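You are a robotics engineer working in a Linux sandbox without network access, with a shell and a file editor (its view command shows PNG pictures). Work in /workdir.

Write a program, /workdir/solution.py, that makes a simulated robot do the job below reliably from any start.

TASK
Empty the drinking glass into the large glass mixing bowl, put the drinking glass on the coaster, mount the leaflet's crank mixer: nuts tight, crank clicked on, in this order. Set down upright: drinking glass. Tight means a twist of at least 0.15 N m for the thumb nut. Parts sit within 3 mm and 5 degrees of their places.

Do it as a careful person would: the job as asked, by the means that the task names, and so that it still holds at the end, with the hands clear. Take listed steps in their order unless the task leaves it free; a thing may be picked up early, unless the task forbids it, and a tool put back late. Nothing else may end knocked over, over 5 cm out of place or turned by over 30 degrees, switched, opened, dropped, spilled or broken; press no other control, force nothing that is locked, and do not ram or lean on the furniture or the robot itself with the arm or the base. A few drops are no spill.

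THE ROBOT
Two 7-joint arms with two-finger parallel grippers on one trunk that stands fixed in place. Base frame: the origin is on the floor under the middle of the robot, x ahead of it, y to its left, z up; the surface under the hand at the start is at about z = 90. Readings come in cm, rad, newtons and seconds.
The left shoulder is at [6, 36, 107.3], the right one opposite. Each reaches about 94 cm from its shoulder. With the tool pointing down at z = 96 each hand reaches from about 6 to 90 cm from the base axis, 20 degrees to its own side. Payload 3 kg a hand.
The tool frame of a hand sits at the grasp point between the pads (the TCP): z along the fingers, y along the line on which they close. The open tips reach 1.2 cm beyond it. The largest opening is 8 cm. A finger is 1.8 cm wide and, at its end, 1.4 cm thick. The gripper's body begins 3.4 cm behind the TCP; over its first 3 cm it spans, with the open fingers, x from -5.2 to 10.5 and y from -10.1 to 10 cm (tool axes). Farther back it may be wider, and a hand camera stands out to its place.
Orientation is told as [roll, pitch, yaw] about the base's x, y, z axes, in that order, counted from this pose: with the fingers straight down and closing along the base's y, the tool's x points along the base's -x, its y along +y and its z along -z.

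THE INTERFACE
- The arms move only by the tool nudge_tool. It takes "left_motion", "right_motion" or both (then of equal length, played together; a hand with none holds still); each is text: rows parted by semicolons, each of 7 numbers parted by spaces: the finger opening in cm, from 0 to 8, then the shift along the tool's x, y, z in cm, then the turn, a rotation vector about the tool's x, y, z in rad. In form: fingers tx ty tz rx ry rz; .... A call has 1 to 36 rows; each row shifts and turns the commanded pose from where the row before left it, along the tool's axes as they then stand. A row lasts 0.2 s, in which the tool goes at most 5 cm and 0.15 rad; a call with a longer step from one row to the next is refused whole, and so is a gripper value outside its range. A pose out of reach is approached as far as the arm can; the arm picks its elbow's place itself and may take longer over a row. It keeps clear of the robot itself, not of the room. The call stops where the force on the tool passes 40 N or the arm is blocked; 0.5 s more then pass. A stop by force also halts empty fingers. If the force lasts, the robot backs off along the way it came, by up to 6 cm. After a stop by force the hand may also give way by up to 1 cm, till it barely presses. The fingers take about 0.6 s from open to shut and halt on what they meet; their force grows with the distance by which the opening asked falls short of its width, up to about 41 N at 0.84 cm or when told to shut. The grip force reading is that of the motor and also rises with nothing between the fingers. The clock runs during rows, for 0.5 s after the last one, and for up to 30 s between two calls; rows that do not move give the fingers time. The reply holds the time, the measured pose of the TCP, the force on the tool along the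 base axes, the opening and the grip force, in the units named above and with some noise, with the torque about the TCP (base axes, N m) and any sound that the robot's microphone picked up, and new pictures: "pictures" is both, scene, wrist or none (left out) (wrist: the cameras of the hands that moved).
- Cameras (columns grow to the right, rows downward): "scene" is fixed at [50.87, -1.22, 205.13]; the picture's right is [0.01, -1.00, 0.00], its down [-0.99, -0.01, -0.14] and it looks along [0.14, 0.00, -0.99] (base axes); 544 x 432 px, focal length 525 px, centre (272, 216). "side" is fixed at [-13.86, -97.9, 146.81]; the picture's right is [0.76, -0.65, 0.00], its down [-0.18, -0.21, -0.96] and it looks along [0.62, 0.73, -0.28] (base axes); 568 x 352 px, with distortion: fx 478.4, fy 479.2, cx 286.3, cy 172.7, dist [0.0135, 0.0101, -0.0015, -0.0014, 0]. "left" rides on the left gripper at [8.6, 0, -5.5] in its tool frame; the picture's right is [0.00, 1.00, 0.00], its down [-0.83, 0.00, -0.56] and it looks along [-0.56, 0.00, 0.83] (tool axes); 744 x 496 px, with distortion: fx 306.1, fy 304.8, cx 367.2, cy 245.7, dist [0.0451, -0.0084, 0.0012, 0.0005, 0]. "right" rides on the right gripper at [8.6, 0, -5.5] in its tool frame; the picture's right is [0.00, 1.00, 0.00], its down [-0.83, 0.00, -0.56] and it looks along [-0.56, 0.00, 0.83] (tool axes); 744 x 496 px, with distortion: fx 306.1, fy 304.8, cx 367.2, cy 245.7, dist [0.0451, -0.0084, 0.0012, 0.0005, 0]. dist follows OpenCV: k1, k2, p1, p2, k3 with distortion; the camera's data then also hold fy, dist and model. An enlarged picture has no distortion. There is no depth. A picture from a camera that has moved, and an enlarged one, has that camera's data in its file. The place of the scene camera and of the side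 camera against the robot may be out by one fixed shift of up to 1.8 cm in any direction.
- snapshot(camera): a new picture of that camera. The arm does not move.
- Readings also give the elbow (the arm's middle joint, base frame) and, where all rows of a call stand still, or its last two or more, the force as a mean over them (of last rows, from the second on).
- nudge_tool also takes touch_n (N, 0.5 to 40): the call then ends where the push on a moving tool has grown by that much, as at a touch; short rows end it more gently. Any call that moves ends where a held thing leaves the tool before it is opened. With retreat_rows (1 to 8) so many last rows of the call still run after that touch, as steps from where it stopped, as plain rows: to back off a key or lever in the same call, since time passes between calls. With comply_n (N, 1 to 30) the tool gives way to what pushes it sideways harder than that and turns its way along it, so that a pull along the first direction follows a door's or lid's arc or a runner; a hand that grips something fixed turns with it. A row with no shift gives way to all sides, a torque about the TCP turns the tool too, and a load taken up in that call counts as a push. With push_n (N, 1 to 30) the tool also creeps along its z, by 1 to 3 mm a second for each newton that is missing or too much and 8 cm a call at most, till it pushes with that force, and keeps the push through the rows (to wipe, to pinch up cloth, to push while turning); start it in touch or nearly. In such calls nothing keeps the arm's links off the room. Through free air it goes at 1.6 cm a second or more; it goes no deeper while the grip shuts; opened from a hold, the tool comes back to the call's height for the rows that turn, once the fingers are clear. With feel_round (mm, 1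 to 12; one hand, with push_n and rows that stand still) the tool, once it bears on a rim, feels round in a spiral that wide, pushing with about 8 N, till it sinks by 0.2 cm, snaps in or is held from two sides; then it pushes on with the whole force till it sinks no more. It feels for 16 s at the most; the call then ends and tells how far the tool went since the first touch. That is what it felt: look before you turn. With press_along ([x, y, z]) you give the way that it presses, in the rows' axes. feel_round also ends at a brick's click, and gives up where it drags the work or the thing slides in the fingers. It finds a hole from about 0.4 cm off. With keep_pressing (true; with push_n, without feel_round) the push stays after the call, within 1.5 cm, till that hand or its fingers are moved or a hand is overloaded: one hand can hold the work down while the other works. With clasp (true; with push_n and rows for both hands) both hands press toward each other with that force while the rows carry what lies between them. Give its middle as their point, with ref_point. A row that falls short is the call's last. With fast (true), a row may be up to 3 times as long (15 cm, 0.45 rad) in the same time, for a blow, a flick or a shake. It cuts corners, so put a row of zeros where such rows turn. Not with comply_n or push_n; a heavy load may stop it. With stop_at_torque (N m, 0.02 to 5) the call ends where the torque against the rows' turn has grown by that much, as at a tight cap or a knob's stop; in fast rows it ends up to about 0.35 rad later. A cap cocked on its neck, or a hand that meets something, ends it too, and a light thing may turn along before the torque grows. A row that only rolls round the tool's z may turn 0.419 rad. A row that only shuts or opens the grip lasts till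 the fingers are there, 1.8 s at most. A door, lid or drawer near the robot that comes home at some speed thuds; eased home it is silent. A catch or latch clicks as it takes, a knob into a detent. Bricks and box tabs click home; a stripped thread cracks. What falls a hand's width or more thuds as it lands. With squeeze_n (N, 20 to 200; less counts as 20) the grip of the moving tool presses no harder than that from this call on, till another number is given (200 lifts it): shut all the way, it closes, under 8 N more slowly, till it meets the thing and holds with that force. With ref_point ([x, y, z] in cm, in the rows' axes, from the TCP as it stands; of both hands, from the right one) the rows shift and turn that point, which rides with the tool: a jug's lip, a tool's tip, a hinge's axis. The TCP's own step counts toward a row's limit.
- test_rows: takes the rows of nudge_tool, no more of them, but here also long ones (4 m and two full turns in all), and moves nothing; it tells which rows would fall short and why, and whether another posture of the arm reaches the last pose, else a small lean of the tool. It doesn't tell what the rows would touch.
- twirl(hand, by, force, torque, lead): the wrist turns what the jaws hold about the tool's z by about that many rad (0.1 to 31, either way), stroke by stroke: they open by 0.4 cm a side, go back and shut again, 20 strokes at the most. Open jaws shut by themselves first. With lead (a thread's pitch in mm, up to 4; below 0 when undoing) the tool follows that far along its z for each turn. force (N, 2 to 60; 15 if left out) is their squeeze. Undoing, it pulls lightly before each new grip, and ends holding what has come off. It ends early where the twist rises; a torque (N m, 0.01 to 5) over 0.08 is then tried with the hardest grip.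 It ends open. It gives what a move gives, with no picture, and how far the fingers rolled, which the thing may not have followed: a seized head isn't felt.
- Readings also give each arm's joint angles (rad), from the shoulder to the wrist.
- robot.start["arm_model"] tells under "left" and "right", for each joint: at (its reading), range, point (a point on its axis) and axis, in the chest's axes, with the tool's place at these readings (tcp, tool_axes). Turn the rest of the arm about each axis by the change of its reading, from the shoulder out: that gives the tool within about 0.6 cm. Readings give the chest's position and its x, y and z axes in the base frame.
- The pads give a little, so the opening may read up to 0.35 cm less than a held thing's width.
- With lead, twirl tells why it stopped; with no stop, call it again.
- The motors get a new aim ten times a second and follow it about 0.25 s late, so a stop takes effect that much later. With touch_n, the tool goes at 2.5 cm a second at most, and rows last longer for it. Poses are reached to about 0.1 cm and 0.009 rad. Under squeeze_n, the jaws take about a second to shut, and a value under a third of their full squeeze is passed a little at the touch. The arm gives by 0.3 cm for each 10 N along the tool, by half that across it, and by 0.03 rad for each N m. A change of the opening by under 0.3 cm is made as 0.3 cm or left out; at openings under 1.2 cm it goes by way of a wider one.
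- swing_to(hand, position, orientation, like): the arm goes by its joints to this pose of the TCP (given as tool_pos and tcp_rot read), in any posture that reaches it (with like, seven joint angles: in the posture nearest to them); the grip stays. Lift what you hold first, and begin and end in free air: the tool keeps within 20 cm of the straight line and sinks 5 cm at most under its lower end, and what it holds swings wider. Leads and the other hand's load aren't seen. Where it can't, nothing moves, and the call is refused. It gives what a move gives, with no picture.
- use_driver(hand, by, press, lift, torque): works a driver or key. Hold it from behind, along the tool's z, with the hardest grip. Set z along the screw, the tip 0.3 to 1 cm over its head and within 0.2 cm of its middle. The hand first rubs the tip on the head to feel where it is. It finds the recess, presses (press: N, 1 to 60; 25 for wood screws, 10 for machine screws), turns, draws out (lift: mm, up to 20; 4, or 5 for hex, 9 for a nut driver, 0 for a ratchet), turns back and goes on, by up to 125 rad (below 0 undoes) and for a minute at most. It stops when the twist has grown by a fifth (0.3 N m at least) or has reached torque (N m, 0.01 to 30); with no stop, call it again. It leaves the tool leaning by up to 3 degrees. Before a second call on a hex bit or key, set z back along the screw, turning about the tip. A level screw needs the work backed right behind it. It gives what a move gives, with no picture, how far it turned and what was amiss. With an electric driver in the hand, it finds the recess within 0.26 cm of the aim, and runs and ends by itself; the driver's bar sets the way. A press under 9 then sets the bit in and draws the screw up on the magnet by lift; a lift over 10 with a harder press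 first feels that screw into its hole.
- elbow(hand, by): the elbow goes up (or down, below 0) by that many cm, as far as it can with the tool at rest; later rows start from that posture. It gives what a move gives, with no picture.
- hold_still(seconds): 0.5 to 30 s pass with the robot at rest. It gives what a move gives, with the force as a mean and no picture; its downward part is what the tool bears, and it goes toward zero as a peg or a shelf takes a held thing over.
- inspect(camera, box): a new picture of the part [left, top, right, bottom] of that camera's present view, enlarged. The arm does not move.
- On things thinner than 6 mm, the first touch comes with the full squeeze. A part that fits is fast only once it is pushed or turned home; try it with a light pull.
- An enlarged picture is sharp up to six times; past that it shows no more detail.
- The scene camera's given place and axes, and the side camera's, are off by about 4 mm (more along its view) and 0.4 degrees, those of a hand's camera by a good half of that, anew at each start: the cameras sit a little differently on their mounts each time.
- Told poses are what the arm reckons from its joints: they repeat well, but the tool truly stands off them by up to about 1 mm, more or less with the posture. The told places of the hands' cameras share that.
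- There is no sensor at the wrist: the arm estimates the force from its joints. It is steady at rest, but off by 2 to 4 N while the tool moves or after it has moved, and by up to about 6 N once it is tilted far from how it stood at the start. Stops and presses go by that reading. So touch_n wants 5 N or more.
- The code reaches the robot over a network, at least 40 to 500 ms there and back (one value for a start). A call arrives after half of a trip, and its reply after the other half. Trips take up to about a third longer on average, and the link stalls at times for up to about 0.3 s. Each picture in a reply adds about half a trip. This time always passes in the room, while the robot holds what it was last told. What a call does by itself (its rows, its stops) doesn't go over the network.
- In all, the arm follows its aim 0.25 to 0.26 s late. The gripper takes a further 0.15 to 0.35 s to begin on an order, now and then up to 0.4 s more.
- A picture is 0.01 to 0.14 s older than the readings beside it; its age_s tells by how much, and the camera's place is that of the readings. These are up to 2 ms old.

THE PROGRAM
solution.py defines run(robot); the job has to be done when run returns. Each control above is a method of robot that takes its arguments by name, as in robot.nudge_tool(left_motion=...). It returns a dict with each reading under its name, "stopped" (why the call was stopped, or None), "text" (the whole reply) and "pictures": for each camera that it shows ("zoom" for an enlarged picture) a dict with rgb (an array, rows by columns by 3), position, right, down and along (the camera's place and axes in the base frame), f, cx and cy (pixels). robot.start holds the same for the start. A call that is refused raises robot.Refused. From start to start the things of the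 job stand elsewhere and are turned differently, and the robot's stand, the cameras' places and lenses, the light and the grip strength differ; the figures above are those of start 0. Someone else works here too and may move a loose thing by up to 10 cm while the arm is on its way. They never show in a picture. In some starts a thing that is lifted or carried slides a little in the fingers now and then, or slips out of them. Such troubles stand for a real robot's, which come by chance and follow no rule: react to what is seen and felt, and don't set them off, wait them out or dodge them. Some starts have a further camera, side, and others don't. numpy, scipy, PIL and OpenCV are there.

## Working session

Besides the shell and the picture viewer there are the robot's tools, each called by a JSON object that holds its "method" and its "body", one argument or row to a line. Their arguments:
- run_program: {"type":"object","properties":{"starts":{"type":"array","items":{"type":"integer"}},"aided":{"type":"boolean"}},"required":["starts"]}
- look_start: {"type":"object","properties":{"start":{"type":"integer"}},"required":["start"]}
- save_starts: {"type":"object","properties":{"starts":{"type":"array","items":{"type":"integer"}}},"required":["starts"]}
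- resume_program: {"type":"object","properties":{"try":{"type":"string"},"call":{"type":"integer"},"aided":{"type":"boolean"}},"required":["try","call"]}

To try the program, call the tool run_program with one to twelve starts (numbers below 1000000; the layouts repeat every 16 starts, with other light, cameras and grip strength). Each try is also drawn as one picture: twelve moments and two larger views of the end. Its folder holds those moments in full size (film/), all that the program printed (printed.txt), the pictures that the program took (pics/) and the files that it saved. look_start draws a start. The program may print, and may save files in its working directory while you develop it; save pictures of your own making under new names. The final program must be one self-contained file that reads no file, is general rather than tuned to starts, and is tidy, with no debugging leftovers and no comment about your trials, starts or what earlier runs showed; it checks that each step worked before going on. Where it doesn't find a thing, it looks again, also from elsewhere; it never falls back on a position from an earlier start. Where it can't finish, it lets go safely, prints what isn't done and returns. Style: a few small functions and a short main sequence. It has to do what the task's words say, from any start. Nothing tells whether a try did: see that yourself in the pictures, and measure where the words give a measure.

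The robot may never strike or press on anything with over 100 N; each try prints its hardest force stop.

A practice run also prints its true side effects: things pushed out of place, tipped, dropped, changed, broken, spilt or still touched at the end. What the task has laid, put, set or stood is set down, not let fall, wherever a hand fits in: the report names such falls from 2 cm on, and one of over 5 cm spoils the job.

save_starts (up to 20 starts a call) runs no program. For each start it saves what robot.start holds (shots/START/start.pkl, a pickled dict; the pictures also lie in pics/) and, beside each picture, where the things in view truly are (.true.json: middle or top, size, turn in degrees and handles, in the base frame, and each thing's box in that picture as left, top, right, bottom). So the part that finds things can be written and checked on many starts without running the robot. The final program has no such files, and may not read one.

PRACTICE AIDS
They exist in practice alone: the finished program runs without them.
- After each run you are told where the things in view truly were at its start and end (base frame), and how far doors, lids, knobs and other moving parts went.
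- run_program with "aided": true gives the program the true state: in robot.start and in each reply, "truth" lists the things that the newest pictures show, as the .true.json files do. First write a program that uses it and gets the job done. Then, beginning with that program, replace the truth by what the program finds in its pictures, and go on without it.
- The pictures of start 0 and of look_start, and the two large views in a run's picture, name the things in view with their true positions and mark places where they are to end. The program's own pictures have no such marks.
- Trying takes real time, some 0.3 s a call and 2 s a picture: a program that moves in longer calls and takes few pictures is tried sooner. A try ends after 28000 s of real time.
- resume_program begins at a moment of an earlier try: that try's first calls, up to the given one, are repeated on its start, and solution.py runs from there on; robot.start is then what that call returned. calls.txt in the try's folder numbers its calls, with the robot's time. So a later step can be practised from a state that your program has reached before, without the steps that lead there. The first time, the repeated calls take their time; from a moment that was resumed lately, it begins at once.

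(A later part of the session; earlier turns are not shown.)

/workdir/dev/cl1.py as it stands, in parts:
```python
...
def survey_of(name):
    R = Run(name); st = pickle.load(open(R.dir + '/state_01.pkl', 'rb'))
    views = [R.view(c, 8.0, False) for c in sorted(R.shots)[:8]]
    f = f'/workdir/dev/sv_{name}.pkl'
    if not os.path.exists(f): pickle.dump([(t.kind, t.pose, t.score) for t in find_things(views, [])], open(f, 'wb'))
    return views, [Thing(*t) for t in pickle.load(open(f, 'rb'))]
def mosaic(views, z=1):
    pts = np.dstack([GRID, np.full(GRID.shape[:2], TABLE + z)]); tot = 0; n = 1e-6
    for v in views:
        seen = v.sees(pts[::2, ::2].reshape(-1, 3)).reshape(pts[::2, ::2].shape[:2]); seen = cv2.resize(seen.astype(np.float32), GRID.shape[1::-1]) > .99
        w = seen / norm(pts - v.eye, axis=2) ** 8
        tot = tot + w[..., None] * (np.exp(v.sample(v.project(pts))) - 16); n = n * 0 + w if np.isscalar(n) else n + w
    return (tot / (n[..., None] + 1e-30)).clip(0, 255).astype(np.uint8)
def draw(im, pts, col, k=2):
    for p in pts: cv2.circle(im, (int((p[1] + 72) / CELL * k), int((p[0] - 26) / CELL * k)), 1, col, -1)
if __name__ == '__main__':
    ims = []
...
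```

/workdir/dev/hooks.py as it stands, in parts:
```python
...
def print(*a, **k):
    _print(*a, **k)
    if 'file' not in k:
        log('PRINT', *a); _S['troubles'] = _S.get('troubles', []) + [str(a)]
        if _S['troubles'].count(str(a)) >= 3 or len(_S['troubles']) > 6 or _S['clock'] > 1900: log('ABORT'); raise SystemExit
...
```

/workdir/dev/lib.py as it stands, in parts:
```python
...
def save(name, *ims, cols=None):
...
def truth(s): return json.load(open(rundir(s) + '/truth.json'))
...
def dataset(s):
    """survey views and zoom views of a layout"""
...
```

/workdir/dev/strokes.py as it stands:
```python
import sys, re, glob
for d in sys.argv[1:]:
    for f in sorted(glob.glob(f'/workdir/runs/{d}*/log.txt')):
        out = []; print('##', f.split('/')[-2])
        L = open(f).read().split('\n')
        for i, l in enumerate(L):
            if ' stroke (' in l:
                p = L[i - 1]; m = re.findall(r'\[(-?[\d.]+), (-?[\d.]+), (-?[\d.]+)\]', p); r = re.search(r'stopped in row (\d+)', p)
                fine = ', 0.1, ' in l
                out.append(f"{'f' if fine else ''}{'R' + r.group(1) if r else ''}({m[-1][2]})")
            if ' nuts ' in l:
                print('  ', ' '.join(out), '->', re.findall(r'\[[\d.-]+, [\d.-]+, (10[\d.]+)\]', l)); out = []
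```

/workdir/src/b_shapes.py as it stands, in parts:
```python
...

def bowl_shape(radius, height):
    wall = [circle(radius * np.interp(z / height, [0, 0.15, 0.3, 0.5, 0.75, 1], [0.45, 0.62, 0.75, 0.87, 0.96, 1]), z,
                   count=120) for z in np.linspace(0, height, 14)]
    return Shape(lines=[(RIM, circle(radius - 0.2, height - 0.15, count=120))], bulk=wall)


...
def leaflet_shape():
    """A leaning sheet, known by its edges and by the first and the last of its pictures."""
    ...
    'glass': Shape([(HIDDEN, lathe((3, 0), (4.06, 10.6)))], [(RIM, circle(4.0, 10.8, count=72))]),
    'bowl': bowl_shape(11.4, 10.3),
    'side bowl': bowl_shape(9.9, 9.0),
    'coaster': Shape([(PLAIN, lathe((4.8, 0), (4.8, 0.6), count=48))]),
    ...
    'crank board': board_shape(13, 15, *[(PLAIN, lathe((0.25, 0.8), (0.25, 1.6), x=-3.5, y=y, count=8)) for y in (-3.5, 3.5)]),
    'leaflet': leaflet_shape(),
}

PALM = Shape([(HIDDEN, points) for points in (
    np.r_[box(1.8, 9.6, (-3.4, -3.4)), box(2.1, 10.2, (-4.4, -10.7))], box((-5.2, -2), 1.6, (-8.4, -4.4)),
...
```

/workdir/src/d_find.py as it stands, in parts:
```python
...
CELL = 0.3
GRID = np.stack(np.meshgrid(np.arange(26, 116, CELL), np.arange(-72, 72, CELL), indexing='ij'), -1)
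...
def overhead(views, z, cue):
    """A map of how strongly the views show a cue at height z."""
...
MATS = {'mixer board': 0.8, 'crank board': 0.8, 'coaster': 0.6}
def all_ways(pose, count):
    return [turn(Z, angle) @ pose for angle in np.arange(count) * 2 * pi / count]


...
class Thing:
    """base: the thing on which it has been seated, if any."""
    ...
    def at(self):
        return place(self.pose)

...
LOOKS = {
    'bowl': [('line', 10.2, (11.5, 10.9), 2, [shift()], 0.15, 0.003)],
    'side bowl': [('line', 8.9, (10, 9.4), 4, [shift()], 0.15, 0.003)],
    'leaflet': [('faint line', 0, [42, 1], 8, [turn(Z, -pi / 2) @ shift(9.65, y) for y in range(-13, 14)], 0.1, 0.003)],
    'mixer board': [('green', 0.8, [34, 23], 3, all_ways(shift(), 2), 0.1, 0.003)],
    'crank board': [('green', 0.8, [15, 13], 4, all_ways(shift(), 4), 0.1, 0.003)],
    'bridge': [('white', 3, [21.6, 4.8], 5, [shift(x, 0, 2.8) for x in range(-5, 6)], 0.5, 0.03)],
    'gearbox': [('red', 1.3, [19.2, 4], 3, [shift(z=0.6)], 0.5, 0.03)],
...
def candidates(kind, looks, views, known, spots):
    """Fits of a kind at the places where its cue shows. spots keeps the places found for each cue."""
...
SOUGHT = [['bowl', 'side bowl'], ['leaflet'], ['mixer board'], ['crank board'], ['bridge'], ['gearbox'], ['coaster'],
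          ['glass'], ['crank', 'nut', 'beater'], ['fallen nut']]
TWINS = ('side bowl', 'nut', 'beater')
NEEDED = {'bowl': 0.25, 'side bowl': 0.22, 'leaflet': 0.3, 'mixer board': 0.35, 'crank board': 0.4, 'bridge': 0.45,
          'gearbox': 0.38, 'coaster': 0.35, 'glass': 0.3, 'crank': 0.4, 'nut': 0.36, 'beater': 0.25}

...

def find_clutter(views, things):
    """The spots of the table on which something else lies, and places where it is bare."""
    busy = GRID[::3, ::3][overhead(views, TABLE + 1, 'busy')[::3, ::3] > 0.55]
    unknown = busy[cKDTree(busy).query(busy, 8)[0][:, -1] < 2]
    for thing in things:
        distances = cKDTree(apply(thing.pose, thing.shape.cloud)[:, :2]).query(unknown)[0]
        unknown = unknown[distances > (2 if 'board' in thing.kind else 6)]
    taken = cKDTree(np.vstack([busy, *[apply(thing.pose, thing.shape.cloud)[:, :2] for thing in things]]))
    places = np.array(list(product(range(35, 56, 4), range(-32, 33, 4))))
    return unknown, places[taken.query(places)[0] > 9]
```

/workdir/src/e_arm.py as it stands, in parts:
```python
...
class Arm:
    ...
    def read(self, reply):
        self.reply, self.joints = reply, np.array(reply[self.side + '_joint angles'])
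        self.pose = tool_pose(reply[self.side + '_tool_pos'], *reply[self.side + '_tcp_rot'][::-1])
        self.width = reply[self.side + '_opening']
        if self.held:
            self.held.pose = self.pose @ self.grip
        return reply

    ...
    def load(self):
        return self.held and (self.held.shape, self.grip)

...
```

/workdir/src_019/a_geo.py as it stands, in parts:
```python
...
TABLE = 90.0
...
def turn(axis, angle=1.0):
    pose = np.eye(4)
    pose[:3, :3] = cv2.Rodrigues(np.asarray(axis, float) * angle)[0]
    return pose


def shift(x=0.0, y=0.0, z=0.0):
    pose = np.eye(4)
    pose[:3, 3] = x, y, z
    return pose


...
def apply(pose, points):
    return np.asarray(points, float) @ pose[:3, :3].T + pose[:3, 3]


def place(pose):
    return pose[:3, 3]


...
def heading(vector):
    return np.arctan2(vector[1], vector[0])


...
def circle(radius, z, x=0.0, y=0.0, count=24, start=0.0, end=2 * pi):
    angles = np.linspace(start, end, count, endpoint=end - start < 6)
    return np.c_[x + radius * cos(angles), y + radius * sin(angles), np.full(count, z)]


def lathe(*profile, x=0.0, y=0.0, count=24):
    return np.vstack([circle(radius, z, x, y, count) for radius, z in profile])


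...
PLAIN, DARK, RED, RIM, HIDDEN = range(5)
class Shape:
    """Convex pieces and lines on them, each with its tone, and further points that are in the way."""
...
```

```bash
cd /workdir; python dev/strokes.py 022 021; cat dev/pl1.py; grep -n "twirl" -r runs/0*/log.txt | cut -c1-260 | tail -12
```

```text
## 022_start16
   (0.1) (0.06) (-0.05) (0.17) (0.14) (0.03) (0.13) R14(-0.12) fR4(-0.03) -> ['103.2']
   (0.06) (0.08) (-0.01) (0.01) (-0.04) R8(-0.06) f(-0.03) (0.01) (0.1) R5(-0.02) fR3(-0.16) -> ['103.2', '103.2']
## 022_start17
   (0.01) (-0.06) (0.08) (-0.03) (-0.01) (-0.09) (-0.04) R14(-0.24) fR3(-0.26) -> ['103.2']
   (-0.07) (-0.09) R4(-0.08) fR6(-0.03) -> ['103.2', '103.7']
   (-0.07) (0.0) R6(0.08) f(-0.14) (-0.04) R12(-0.16) fR4(0.05) -> ['103.2', '103.3']
## 022_start19
   (0.05) (-0.06) (-0.02) (0.1) (-0.01) R9(0.07) f(0.18) (0.03) (0.0) R5(0.03) fR3(0.25) -> ['103.2']
   R4(0.1) fR8(-0.02) -> ['103.8', '103.2']
   (0.02) R7(-0.04) f(-0.11) (-0.03) (-0.01) (-0.02) (0.06) (0.02) (0.01) R4(-0.14) fR3(-0.25) -> ['103.2', '103.2']
## 022_start20
   (-0.04) (-0.08) (0.05) (-0.06) (-0.1) (-0.11) R10(-0.05) f(-0.06) (0.0) R6(-0.09) fR3(-0.18) -> ['103.2']
   R4(-0.22) f(-0.03) R12(0.09) f(0.02) (0.16) (-0.14) R4(0.13) f(0.21) (-0.07) (0.04) (-0.05) (0.04) R5(-0.1) fR3(-0.3) -> ['103.2', '103.2']
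## 022_start21
    -> ['103.8']
   (0.08) (0.06) (-0.12) R5(0.01) f(-0.04) (-0.05) (0.12) (0.02) (0.0) R9(0.0) fR8(-0.19) -> ['103.2']
   (0.06) (0.04) (-0.04) (0.04) (-0.06) (-0.07) (-0.08) R14(0.09) fR4(-0.24) -> ['103.2', '103.2']
## 022_start22
   R4(-0.15) fR5(0.06) -> ['103.8']
   (-0.08) R5(0.13) f(0.03) (-0.1) (0.12) R5(-0.04) f(0.0) (0.0) (0.07) R5(0.19) f(-0.1) R10(-0.21) f(0.02) R8(-0.06) fR4(-0.14) -> ['103.2']
   (0.23) (0.26) R6(0.26) f(0.22) (0.24) (0.19) R4(0.35) f(0.21) (0.13) (0.27) R14(0.19) fR3(-0.08) -> ['103.2', '103.2']
## 022_start25
   (-0.04) (-0.04) (-0.03) (-0.06) (-0.15) (-0.11) (-0.11) R14(0.01) fR4(-0.18) -> ['103.2']
   (0.03) (-0.06) R5(-0.08) f(-0.08) (0.04) R9(-0.2) fR4(-0.05) -> ['103.2', '103.5']
## 022_start26
   (-0.05) (0.05) (0.05) (0.07) (-0.13) (0.04) (-0.05) R14(-0.02) fR3(-0.1) -> ['103.2']
   (-0.05) R4(-0.07) f(-0.11) (0.0) (-0.09) (-0.07) R5(-0.11) f(-0.05) (-0.17) (-0.17) (-0.11) R4(-0.14) fR4(-0.14) -> ['103.2', '103.2']
## 021_start18
   (0.01) R10(-0.11) f(-0.11) (-0.1) (-0.07) (-0.07) (-0.13) (-0.11) R12(-0.2) f(-0.03) R5(-0.03) fR4(-0.25) -> ['103.2']
   (-0.12) (-0.02) (-0.08) (-0.09) (0.02) R9(-0.1) f(-0.01) (-0.04) (0.15) R4(-0.07) fR3(-0.04) -> ['103.2', '103.2']
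## 021_start23
   (-0.02) (0.08) (0.04) (0.02) (0.09) (-0.03) (0.19) (0.05) R6(0.06) fR4(-0.13) -> ['103.2']
   (0.08) (0.09) (0.05) (0.12) (0.08) (0.16) (0.16) R14(0.11) fR4(-0.11) -> ['103.2', '103.2']
## 021_start25
## 021_start26
from lib import *
class Fake:
    def __init__(s, n): s.start = pickle.load(open(f'/workdir/shots/{n}/start.pkl', 'rb'))
    def test_rows(s, **k): return {'text': ''}
def parked(n):
    arms = [Arm(Fake(n), side) for side in ('left', 'right')]
    for a in arms:
        for P in between(a.pose, a.park, 5, .2): a.joints = a.solve(P, a.joints)
        a.pose = a.park
    return arms
def scene(n):
    th = [Thing(*t) for t in pickle.load(open(f'/workdir/dev/things{n}.pkl', 'rb'))]
    for t in th: t.settle(th)
    f = f'/workdir/dev/clutter{n}.pkl'
    if not os.path.exists(f): pickle.dump(find_clutter(dataset(n)[0], th), open(f, 'wb'))
    return th, *pickle.load(open(f, 'rb'))
def gd(room, part, r):
    if not r: return 'NONE'
    g = r.grasp; T = part.pose @ g.pose
    return f"{r.arm.side[0]} w{g.width} c{g.cost:.1f} t{np.degrees(np.arccos(-T[2,2])):.0f} y{np.degrees(heading(-T[:3,0])):.0f} g{room.hand_gap(T, g.opening):.1f}"
runs/015_start12/log.txt:384:[556]     twirl left {} [66.19, 13.32, 104.7] F [0.6, 1.0, -1.8] op 4.06 ['fingers rolled: 0.0', 'stopped: the twist at the wrist rose to the torque asked for']
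runs/015_start12/log.txt:391:[577]     twirl left {} [66.25, 13.13, 104.76] F [0.6, 1.4, -1.2] op 4.06 ['fingers rolled: 0.017', 'stopped: the twist at the wrist rose to the torque asked for']
runs/017_start9/log.txt:55:[281]     twirl right {} [64.84, -3.16, 104.59] F [1.7, 1.7, 0.2] op 4.07 ['fingers rolled: 8.674']
runs/017_start9/log.txt:56:[282]     twirl right {} [64.84, -3.11, 104.4] F [0.2, -1.7, -0.4] op 4.07 ['fingers rolled: 9.425']
runs/017_start9/log.txt:57:[283]     twirl right {} [64.77, -3.13, 104.28] F [0.2, -0.9, -0.5] op 4.07 ['fingers rolled: 9.425']
runs/017_start9/log.txt:58:[284]     twirl right {} [64.64, -3.06, 104.28] F [0.5, -1.1, -0.9] op 4.07 ['fingers rolled: 7.278']
runs/017_start9/log.txt:59:[285]     twirl right {} [64.64, -3.12, 104.18] F [1.5, -0.4, -0.8] op 4.07 ['fingers rolled: 2.967', 'stopped: the twist at the wrist rose to the torque asked for']
runs/017_start9/log.txt:63:[302]     twirl right {} [64.7, -3.19, 104.13] F [-0.4, -0.6, -1.0] op 4.07 ['fingers rolled: 0.017', 'stopped: the twist at the wrist rose to the torque asked for']
runs/017_start9/log.txt:67:[319]     twirl right {} [64.77, -3.26, 104.02] F [2.1, -1.0, -0.2] op 4.11 ['fingers rolled: 0.0', 'stopped: the twist at the wrist rose to the torque asked for']
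runs/017_start9/log.txt:81:[367]     twirl right {} [64.13, -3.3, 104.52] F [1.6, 0.1, -0.7] op 4.11 ['fingers rolled: 0.0', 'stopped: the twist at the wrist rose to the torque asked for']
runs/017_start9/log.txt:85:[384]     twirl right {} [64.0, -3.32, 104.36] F [2.6, 0.1, 0.5] op 4.11 ['fingers rolled: 0.0', 'stopped: the twist at the wrist rose to the torque asked for']
runs/017_start9/log.txt:89:[401]     twirl right {} [63.94, -3.51, 104.32] F [1.9, -0.2, -1.2] op 4.07 ['fingers rolled: 0.0', 'stopped: the twist at the wrist rose to the torque asked for']
```

```bash
cd /workdir; python - <<'E'
import re
def sub(f, a, b, n=1):
    s = open(f).read(); assert s.count(a) >= 1, (f, a); open(f, 'w').write(s.replace(a, b) if n == 0 else s.replace(a, b, n))
sub('src/b_shapes.py', "def bowl_shape(radius, height):", "def bowl_shape(radius, rim, height):")
sub('src/b_shapes.py', "circle(radius - 0.2, height - 0.15, count=120)", "circle(rim, height - 0.15, count=120)")
sub('src/b_shapes.py', "bowl_shape(11.4, 10.3)", "bowl_shape(11.4, 11.08, 10.3)")
sub('src/b_shapes.py', "bowl_shape(9.9, 9.0)", "bowl_shape(9.9, 9.7, 9.0)")
sub('src/b_shapes.py', "    'leaflet': leaflet_shape(),\n", """    'leaflet': leaflet_shape(),
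    'whisk': Shape([(PLAIN, lathe((0.8, -14), (0.8, -2), count=12)),
                    (PLAIN, lathe((0.5, -2), (2.2, 3), (3.3, 8.5), (3, 11.3), (1.7, 13.3), (0.3, 14), count=16))]),
""")
sub('src/d_find.py', "(11.5, 10.9)", "(11.4, 10.8)")
sub('src/d_find.py', "    'bridge': [('white'", "    'whisk': [('busy', 1, [12, 2.5], 6, all_ways(shift(z=2.2) @ turn(Y, 1.48) @ shift(z=8), 2), 0.2, 0.01)],\n    'bridge': [('white'")
sub('src/d_find.py', "['glass'], ['crank', 'nut', 'beater'], ['fallen nut']]", "['glass'], ['crank', 'nut', 'beater'], ['fallen nut'], ['whisk']]")
sub('src/d_find.py', "'beater': 0.25}", "'beater': 0.25, 'whisk': 0.3}")
E
cat > dev/w1.py <<'E'
from cl1 import *
ims = []
for n in sys.argv[1:]:
    if n.isdigit():
        views = dataset(int(n))[0]; things = [Thing(*t) for t in pickle.load(open(f'/workdir/dev/things{n}.pkl', 'rb'))]
    else: views, things = survey_of(n)
    b = next(t for t in things if t.kind == 'mixer board')
    row = []
    for cue, z in (('busy', 1), ('line', 1), ('dark', 1), ('faint line', 3)):
        ch = overhead(views, TABLE + z, cue)
        i, j = int((b.at[0] - 26) / CELL), int((b.at[1] + 72) / CELL)
        row.append(cv2.resize((ch[i - 70:i + 70, j + 20:j + 100][::-1, ::-1] * 255).astype(np.uint8), None, fx=2, fy=2))
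    im = mosaic(views)[i - 70:i + 70, j + 20:j + 100][::-1, ::-1]
    ims += [cv2.resize(im, None, fx=2, fy=2)] + row
save('m', *ims, cols=10)
E
cd dev; OMP_NUM_THREADS=1 python w1.py 022_start16 022_start17 022_start19 022_start20 022_start21 022_start25; python - <<'E'
import json,glob
for s in range(16):
    t = json.load(open(glob.glob(f'/workdir/runs/00[56]_start{s}')[0] + '/truth.json'))
    t = t if isinstance(t, list) else sum(t.values(), [])
    print(s, [(x['name'], x.get('centre'), x.get('yaw'), x.get('tilt')) for x in t if 'whisk' in x['name'] or 'mixer board' in x['name']][:2])
E
```

```text
0 [('balloon whisk', [72.8, 37.5, 92.2], 4.0, 5), ('mixer board', [72.5, 21.0, 95.6], -90.0, 0)]
1 [('mixer board', [62.5, 41.0, 95.6], -90.0, 0), ('balloon whisk', [62.8, 57.5, 92.2], 4.0, 5)]
2 [('balloon whisk', [67.8, 37.5, 92.2], 4.0, 5), ('mixer board', [67.4, 20.9, 95.6], -90.0, 0)]
3 [('balloon whisk', [72.8, 47.5, 92.2], 4.0, 5), ('mixer board', [72.5, 31.0, 95.6], -90.0, 0)]
4 [('mixer board', [68.6, 40.6, 95.6], -91.0, 0), ('balloon whisk', [67.8, 57.5, 92.2], 4.0, 5)]
5 [('balloon whisk', [67.8, 42.5, 92.2], 4.0, 5), ('mixer board', [67.5, 26.0, 95.6], -90.0, 0)]
6 [('mixer board', [62.9, 20.3, 95.6], -90.0, 0), ('balloon whisk', [67.8, 37.5, 92.2], 4.0, 5)]
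7 [('balloon whisk', [62.8, 37.5, 92.2], 4.0, 5), ('mixer board', [62.5, 21.0, 95.6], -90.0, 0)]
8 [('balloon whisk', [62.8, 47.5, 92.2], 4.0, 5), ('mixer board', [62.5, 31.0, 95.6], -90.0, 0)]
9 [('mixer board', [62.5, 31.0, 95.6], -90.0, 0), ('balloon whisk', [62.8, 47.5, 92.2], 4.0, 5)]
10 [('balloon whisk', [67.8, 47.5, 92.2], 4.0, 5), ('mixer board', [67.5, 31.0, 95.6], -90.0, 0)]
11 [('mixer board', [69.7, 25.8, 95.6], -90.0, 0), ('balloon whisk', [67.8, 42.5, 92.2], 4.0, 5)]
12 [('mixer board', [62.5, 31.0, 95.6], -90.0, 0), ('balloon whisk', [62.8, 47.5, 92.2], 4.0, 5)]
13 [('balloon whisk', [62.8, 42.5, 92.2], 4.0, 5), ('mixer board', [62.5, 26.0, 95.6], -90.0, 0)]
14 [('mixer board', [62.5, 31.0, 95.6], -90.0, 0), ('balloon whisk', [62.8, 47.5, 92.2], 4.0, 5)]
15 [('balloon whisk', [62.8, 42.5, 92.2], 4.0, 5), ('mixer board', [62.5, 26.0, 95.6], -90.0, 0)]
```

View /workdir/pics/m.png

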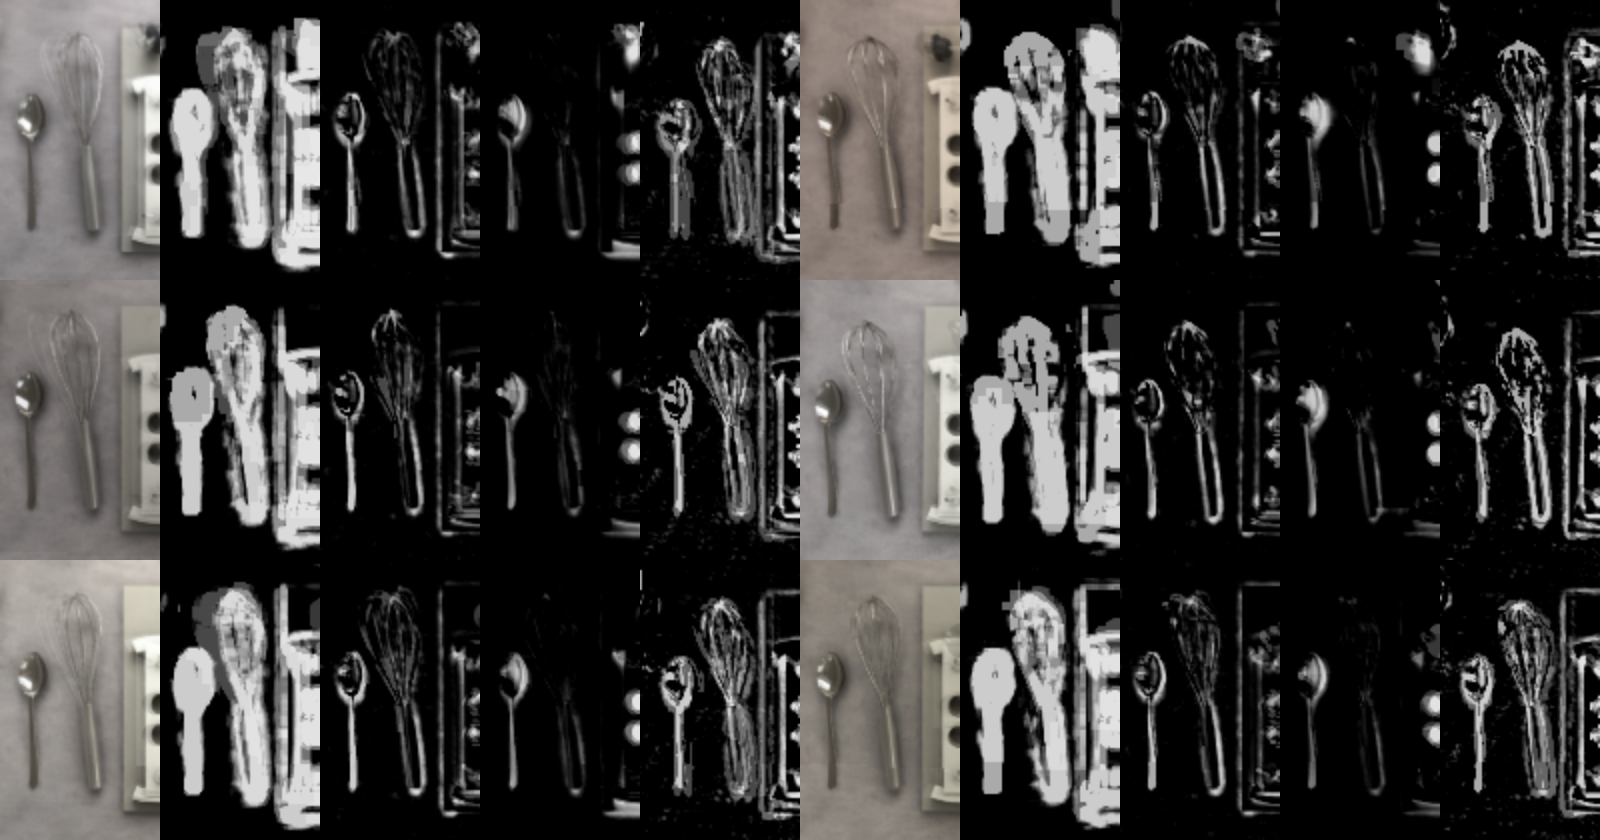

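```bash
cd /workdir; python - <<'E'
s = open('src/d_find.py').read()
s = s.replace("[('busy', 1, [12, 2.5], 6, all_ways(shift(z=2.2) @ turn(Y, 1.48) @ shift(z=8), 2), 0.2, 0.01)]",
 "[('busy', 1, [13, 3], 16, [pose for z in range(5, 12) for pose in all_ways(shift(z=1.5) @ turn(Y, 1.48) @ shift(z=z), 2)],\n               0.2, 0.01)]")
open('src/d_find.py', 'w').write(s)
E
cat > dev/w2.py <<'E'
from cl1 import *
for n in sys.argv[1:]:
    if n.isdigit():
        views = dataset(int(n))[0]; things = [Thing(*t) for t in pickle.load(open(f'/workdir/dev/things{n}.pkl', 'rb'))]; k = int(n)
    else: views, things = survey_of(n); k = int(n.split('start')[1]) % 16
    t = truth(k); t = t if isinstance(t, list) else sum(t.values(), []); T = next(x for x in t if 'whisk' in x['name'])['centre']
    t0 = time.time(); spots = {}
    c = sorted(candidates('whisk', LOOKS['whisk'], views, things, spots), key=lambda t: -t.score)
    sp = list(spots.values())[0]; d = [norm(place(p)[:2] - np.array(T[:2]) + [8, .5]) for p in sp]
    print(n, 'spot', int(np.argmin(d)), '%.1f' % min(d), [(round(float(t.score), 2), (t.at - T).round(1).tolist(), round(np.degrees(heading(t.pose[:3, 2])))) for t in c[:4]], '%.0fs' % (time.time() - t0), flush=True)
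E
cd dev; (OMP_NUM_THREADS=1 python w2.py 022_start16 022_start17 022_start19 022_start20 022_start21 022_start22 022_start25 022_start26 > o1.txt &) ; OMP_NUM_THREADS=1 python w2.py 2 4 7 8 11 12 13 15; sleep 5; cat o1.txt
```

```text
2 spot 15 2.0 [(0.38, [-8.2, -105.6, -0.0], -166), (0.37, [-7.5, -105.6, -0.1], -165), (0.35, [-9.1, -105.7, 0.0], -167), (0.3, [-0.9, -12.2, 0.2], 166)] 8s
4 spot 9 1.8 [(0.41, [1.3, -119.9, 0.1], 3), (0.4, [3.7, -119.8, -0.1], 4), (0.4, [3.7, -119.8, -0.0], 4), (0.39, [3.4, -119.7, 0.3], 3)] 7s
7 spot 0 8.9 [(0.39, [-8.5, -105.8, -0.0], -166), (0.38, [-8.0, -105.8, -0.1], -166), (0.38, [-6.8, -105.6, -0.2], -165), (0.3, [25.8, -35.1, 0.0], 68)] 7s
8 spot 14 2.0 [(0.38, [-0.9, -1.2, -0.2], 4), (0.38, [-0.9, -1.2, -0.2], 4), (0.36, [0.3, -1.0, -0.2], 4), (0.28, [-9.3, -105.6, -0.2], -164)] 6s
11 spot 6 2.1 [(0.33, [2.6, -102.1, 0.1], 15), (0.33, [2.6, -102.1, 0.1], 15), (0.32, [-9.0, -105.4, -0.0], -165), (0.32, [-8.4, -105.2, -0.1], -165)] 5s
12 spot 9 1.6 [(0.32, [-0.8, -0.6, -0.1], 2), (0.32, [-0.9, -0.7, -0.1], 2), (0.28, [3.0, -112.9, 0.3], -2), (0.28, [0.3, -0.8, 0.1], 1)] 4s
13 spot 2 8.7 [(0.34, [3.0, -102.8, -0.2], 14), (0.33, [-9.1, -105.8, -0.1], -165), (0.33, [-6.1, -104.6, 0.1], -164), (0.32, [-6.4, -104.6, 0.2], -164)] 6s
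15 spot 12 1.6 [(0.33, [-8.2, -105.4, 0.0], -164), (0.33, [-8.5, -105.4, 0.1], -164), (0.31, [2.4, -102.5, -0.2], 13), (0.31, [4.4, -102.2, 0.0], 12)] 6s
022_start16 spot 7 1.9 [(0.27, [-1.2, -0.6, -0.1], 1), (0.27, [-1.0, -0.5, 0.0], 1), (0.25, [23.6, -45.0, 0.2], 80), (0.21, [-11.2, -12.7, -0.2], -177)] 8s
022_start17 spot 0 8.4 [(0.4, [1.2, -120.2, 0.0], 3), (0.38, [3.2, -120.0, 0.2], 4), (0.38, [3.3, -120.1, -0.1], 4), (0.38, [3.3, -120.2, -0.1], 4)] 6s
022_start19 spot 11 1.7 [(0.34, [-1.0, -0.9, -0.1], 3), (0.34, [-0.8, -0.9, 0.0], 3), (0.33, [1.1, -112.9, 0.1], 0), (0.32, [-0.2, -112.6, 0.0], 1)] 7s
022_start20 spot 11 1.9 [(0.45, [-0.5, -1.0, 0.0], 4), (0.42, [0.4, -1.0, 0.1], 4), (0.41, [0.4, -1.0, 0.2], 4), (0.39, [1.1, -120.1, 0.2], 3)] 6s
022_start21 spot 12 2.1 [(0.31, [-8.5, -105.7, -0.1], -165), (0.31, [-8.7, -105.7, -0.0], -164), (0.3, [-9.7, -105.7, 0.0], -166), (0.28, [0.2, -0.9, 0.2], -1)] 6s
022_start22 spot 3 2.1 [(0.34, [22.8, -36.8, -0.3], 90), (0.31, [23.6, -40.3, 0.2], 94), (0.3, [25.0, -52.3, -0.0], 91), (0.29, [23.7, -42.8, -0.0], 91)] 6s
022_start25 spot 4 1.6 [(0.41, [-0.8, -0.7, 0.0], 5), (0.41, [-1.3, -0.8, -0.0], 5), (0.37, [0.2, -0.7, 0.1], 5), (0.34, [-8.8, -105.7, -0.4], -163)] 6s
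022_start26 spot 4 1.9 [(0.42, [-0.7, -0.9, -0.1], 5), (0.41, [-0.8, -0.9, -0.2], 5), (0.35, [-8.4, -105.7, -0.4], -165), (0.34, [-8.6, -105.7, -0.3], -165)] 7s
```

```bash
cd /workdir; python - <<'E'
def sub(f, a, b):
    s = open(f).read(); assert s.count(a) == 1, (f, a); open(f, 'w').write(s.replace(a, b))
sub('src/b_shapes.py', """    'whisk': Shape([(PLAIN, lathe((0.8, -14), (0.8, -2), count=12)),
                    (PLAIN, lathe((0.5, -2), (2.2, 3), (3.3, 8.5), (3, 11.3), (1.7, 13.3), (0.3, 14), count=16))]),
""", "")
sub('src/d_find.py', "    'whisk': [('busy', 1, [13, 3], 16, [pose for z in range(5, 12) for pose in all_ways(shift(z=1.5) @ turn(Y, 1.48) @ shift(z=z), 2)],\n               0.2, 0.01)],\n", "")
sub('src/d_find.py', ", ['whisk']]", "]")
sub('src/d_find.py', ", 'whisk': 0.3}", "}")
E
cat > dev/w3.py <<'E'
from cl1 import *
WH = lathe((0.8, -14), (0.8, -8), (0.5, -2), (2.2, 3), (3, 6), (3.3, 8.5), (3, 11.3), (1.7, 13.3), (0.3, 14), count=16)
def get(n):
    if n.isdigit():
        views = dataset(int(n))[0]; things = [Thing(*t) for t in pickle.load(open(f'/workdir/dev/things{n}.pkl', 'rb'))]; k = int(n)
    else: views, things = survey_of(n); k = int(n.split('start')[1]) % 16
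    t = truth(k); t = t if isinstance(t, list) else sum(t.values(), []); T = next(x for x in t if 'whisk' in x['name'])['centre']
    return views, things, apply(shift(*T) @ turn(Z, radians(4)) @ turn(Y, 1.48), WH), T
if __name__ == '__main__':
  ims = []
  for n in sys.argv[1:]:
    views, things, wh, T = get(n)
    b = next(t for t in things if t.kind == 'mixer board'); i, j = int((b.at[0] - 26) / CELL), int((b.at[1] + 72) / CELL)
    cut = lambda im: im[2 * (i - 70):2 * (i + 70), 2 * (j + 20):2 * (j + 100)][::-1, ::-1]
    im = cv2.resize(mosaic(views), None, fx=2, fy=2); draw(im, find_clutter(views, things)[0], (255, 0, 255)); draw(im, wh, (0, 255, 0)); ims.append(cut(im))
    for z in (1, 3, 5, 7):
        ch = overhead(views, TABLE + z, 'busy')
        im = np.dstack([cv2.resize((((ch > .4) * 1. + (ch > .55)) * 100).astype(np.uint8), None, fx=2, fy=2)] * 3)
        draw(im, wh[abs(wh[:, 2] - TABLE - z) < 1], (0, 255, 0)); ims.append(cut(im))
  save('m', *ims, cols=10)
E
cd dev; OMP_NUM_THREADS=1 python w3.py 022_start16 022_start17 022_start19 022_start20 022_start21 022_start22
```

```text
(no output)
```

View /workdir/pics/m.png

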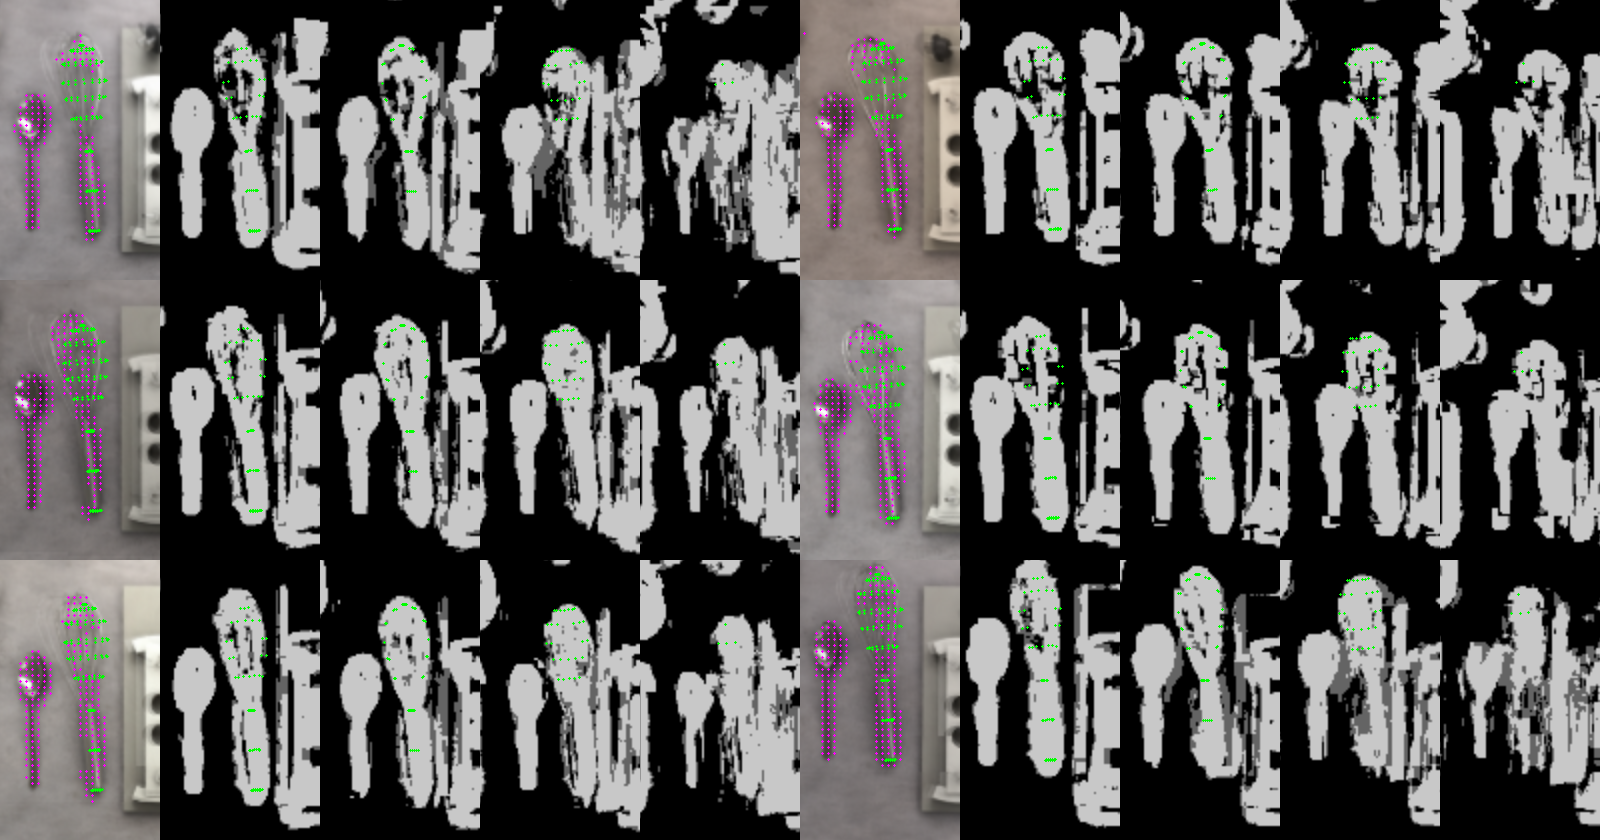

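```bash
cd /workdir; python - <<'E'
s = open('src/d_find.py').read()
i = s.index('def find_clutter')
s = s[:i] + '''def find_clutter(views, things):
    """Points on all else that lies on the table, taken to be as high as it is wide, and places where the table is bare."""
    busy = np.minimum(overhead(views, TABLE + 1, 'busy'), overhead(views, TABLE + 3, 'busy')) > 0.45
    busy = cv2.morphologyEx(busy.astype(np.uint8), cv2.MORPH_CLOSE, np.ones((5, 5)))
    widths = 2 * CELL * cv2.dilate(cv2.distanceTransform(busy, cv2.DIST_L2, 3), np.ones((13, 13))) * busy
    spots = np.dstack([GRID, widths.clip(0, 6.7)])[::3, ::3][widths[::3, ::3] > 1.5]
    clouds = [apply(thing.pose, thing.shape.cloud) for thing in things]
    taken = cKDTree(np.vstack([spots, *clouds])[:, :2])
    for thing, cloud in zip(things, clouds):
        blur = 2 if thing.kind in MATS else np.clip(0.6 * (cloud[:, 2].max() - TABLE), 2.5, 6)
        spots = spots[cKDTree(cloud[:, :2]).query(spots[:, :2])[0] > blur]
    places = np.array(list(product(range(35, 56, 4), range(-32, 33, 4))))
    return np.vstack([spots * [1, 1, share] + TABLE * Z for share in (0.33, 0.67, 1)]), places[taken.query(places)[0] > 9]
'''
open('src/d_find.py', 'w').write(s)
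E
cat > dev/w4.py <<'E'
from w3 import *
ims = []
for n in sys.argv[1:]:
    views, things, wh, T = get(n)
    cl, places = find_clutter(views, things)
    if n.isdigit(): pickle.dump((cl, places), open(f'/workdir/dev/clutter{n}.pkl', 'wb'))
    top = wh[wh[:, 2] > TABLE + 3]; d = cKDTree(cl).query(top)[0]
    print(n, 'far %.1f' % d.max(), 'n>1.2: %d of %d' % ((d > 1.2).sum(), len(d)), 'places', len(places))
    im = cv2.resize(mosaic(views), None, fx=2, fy=2)
    for p in cl[-len(cl) // 3:]: draw(im, [p], (255, int(255 - (p[2] - TABLE) / 6.7 * 255), 255 * int(p[2] > TABLE + 6.2)))
    draw(im, places, (0, 0, 255)); draw(im, top, (0, 255, 0)); ims.append(im[::-1, ::-1][120:, :])
save('m', *ims[:4], cols=2)
E
cd dev; OMP_NUM_THREADS=1 python w4.py 022_start16 022_start17 022_start21 022_start22 022_start19 022_start20 022_start25 022_start26
```

```text
022_start16 far 2.0 n>1.2: 8 of 55 places 53
022_start17 far 2.4 n>1.2: 10 of 55 places 20
022_start21 far 1.1 n>1.2: 0 of 55 places 21
022_start22 far 1.1 n>1.2: 0 of 55 places 30
022_start19 far 1.2 n>1.2: 1 of 55 places 52
022_start20 far 2.0 n>1.2: 7 of 55 places 46
022_start25 far 1.2 n>1.2: 1 of 55 places 20
022_start26 far 1.5 n>1.2: 4 of 55 places 43
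```

View /workdir/pics/m.png

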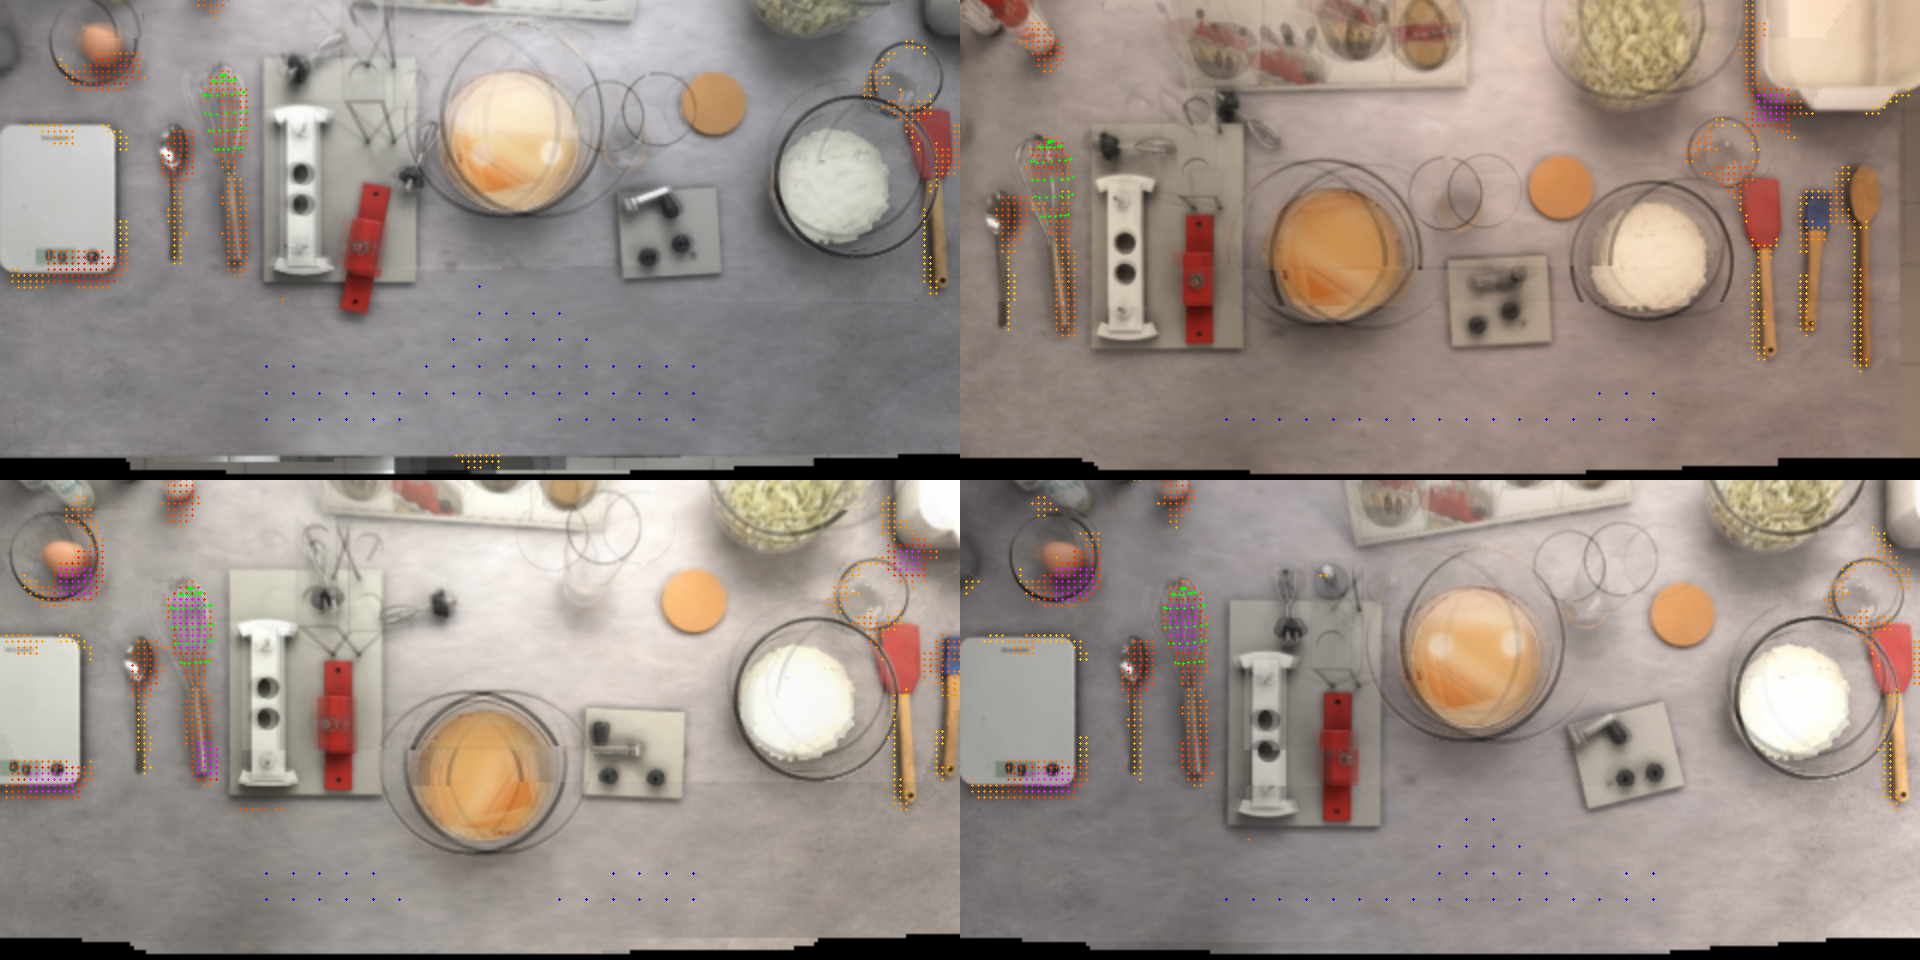

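```bash
cd /workdir; python - <<'E'
s = open('src/d_find.py').read()
s = s.replace("""    busy = cv2.morphologyEx(busy.astype(np.uint8), cv2.MORPH_CLOSE, np.ones((5, 5)))
    widths = 2 * CELL * cv2.dilate(cv2.distanceTransform(busy, cv2.DIST_L2, 3), np.ones((13, 13))) * busy
    spots = np.dstack([GRID, widths.clip(0, 6.7)])[::3, ::3][widths[::3, ::3] > 1.5]
""", """    busy = cv2.morphologyEx(busy.astype(np.uint8), cv2.MORPH_CLOSE, np.ones((8, 8)))
    widths = 2 * CELL * cv2.dilate(cv2.distanceTransform(busy, cv2.DIST_L2, 3), np.ones((13, 13))) * busy
    spots = np.dstack([GRID, (widths + 0.5).clip(0, 6.6)])[::3, ::3][widths[::3, ::3] > 1.5]
""").replace("np.ones((8, 8))", "np.ones((9, 9))")
open('src/d_find.py', 'w').write(s)
E
cd dev; (OMP_NUM_THREADS=1 python w4.py 0 1 2 3 4 5 6 7 8 9 10 11 12 13 14 15 > o1.txt); OMP_NUM_THREADS=1 python w4.py 022_start16 022_start17 022_start21 022_start20 022_start19 022_start22 022_start25 022_start26; cat o1.txt
```

```text
022_start16 far 1.2 n>1.2: 1 of 55 places 53
022_start17 far 1.2 n>1.2: 0 of 55 places 20
022_start21 far 1.5 n>1.2: 2 of 55 places 21
022_start20 far 1.7 n>1.2: 3 of 55 places 46
022_start19 far 1.2 n>1.2: 0 of 55 places 52
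022_start22 far 1.2 n>1.2: 0 of 55 places 30
022_start25 far 1.2 n>1.2: 0 of 55 places 20
022_start26 far 1.2 n>1.2: 1 of 55 places 43
0 far 2.6 n>1.2: 7 of 55 places 58
1 far 1.7 n>1.2: 5 of 55 places 21
2 far 1.2 n>1.2: 0 of 55 places 39
3 far 1.2 n>1.2: 0 of 55 places 53
4 far 1.6 n>1.2: 4 of 55 places 46
5 far 1.2 n>1.2: 1 of 55 places 22
6 far 1.2 n>1.2: 0 of 55 places 31
7 far 1.1 n>1.2: 0 of 55 places 20
8 far 1.2 n>1.2: 0 of 55 places 20
9 far 1.2 n>1.2: 0 of 55 places 19
10 far 1.2 n>1.2: 2 of 55 places 42
11 far 1.6 n>1.2: 3 of 55 places 42
12 far 1.2 n>1.2: 0 of 55 places 25
13 far 1.2 n>1.2: 0 of 55 places 5
14 far 1.2 n>1.2: 0 of 55 places 26
15 far 1.2 n>1.2: 0 of 55 places 15
```

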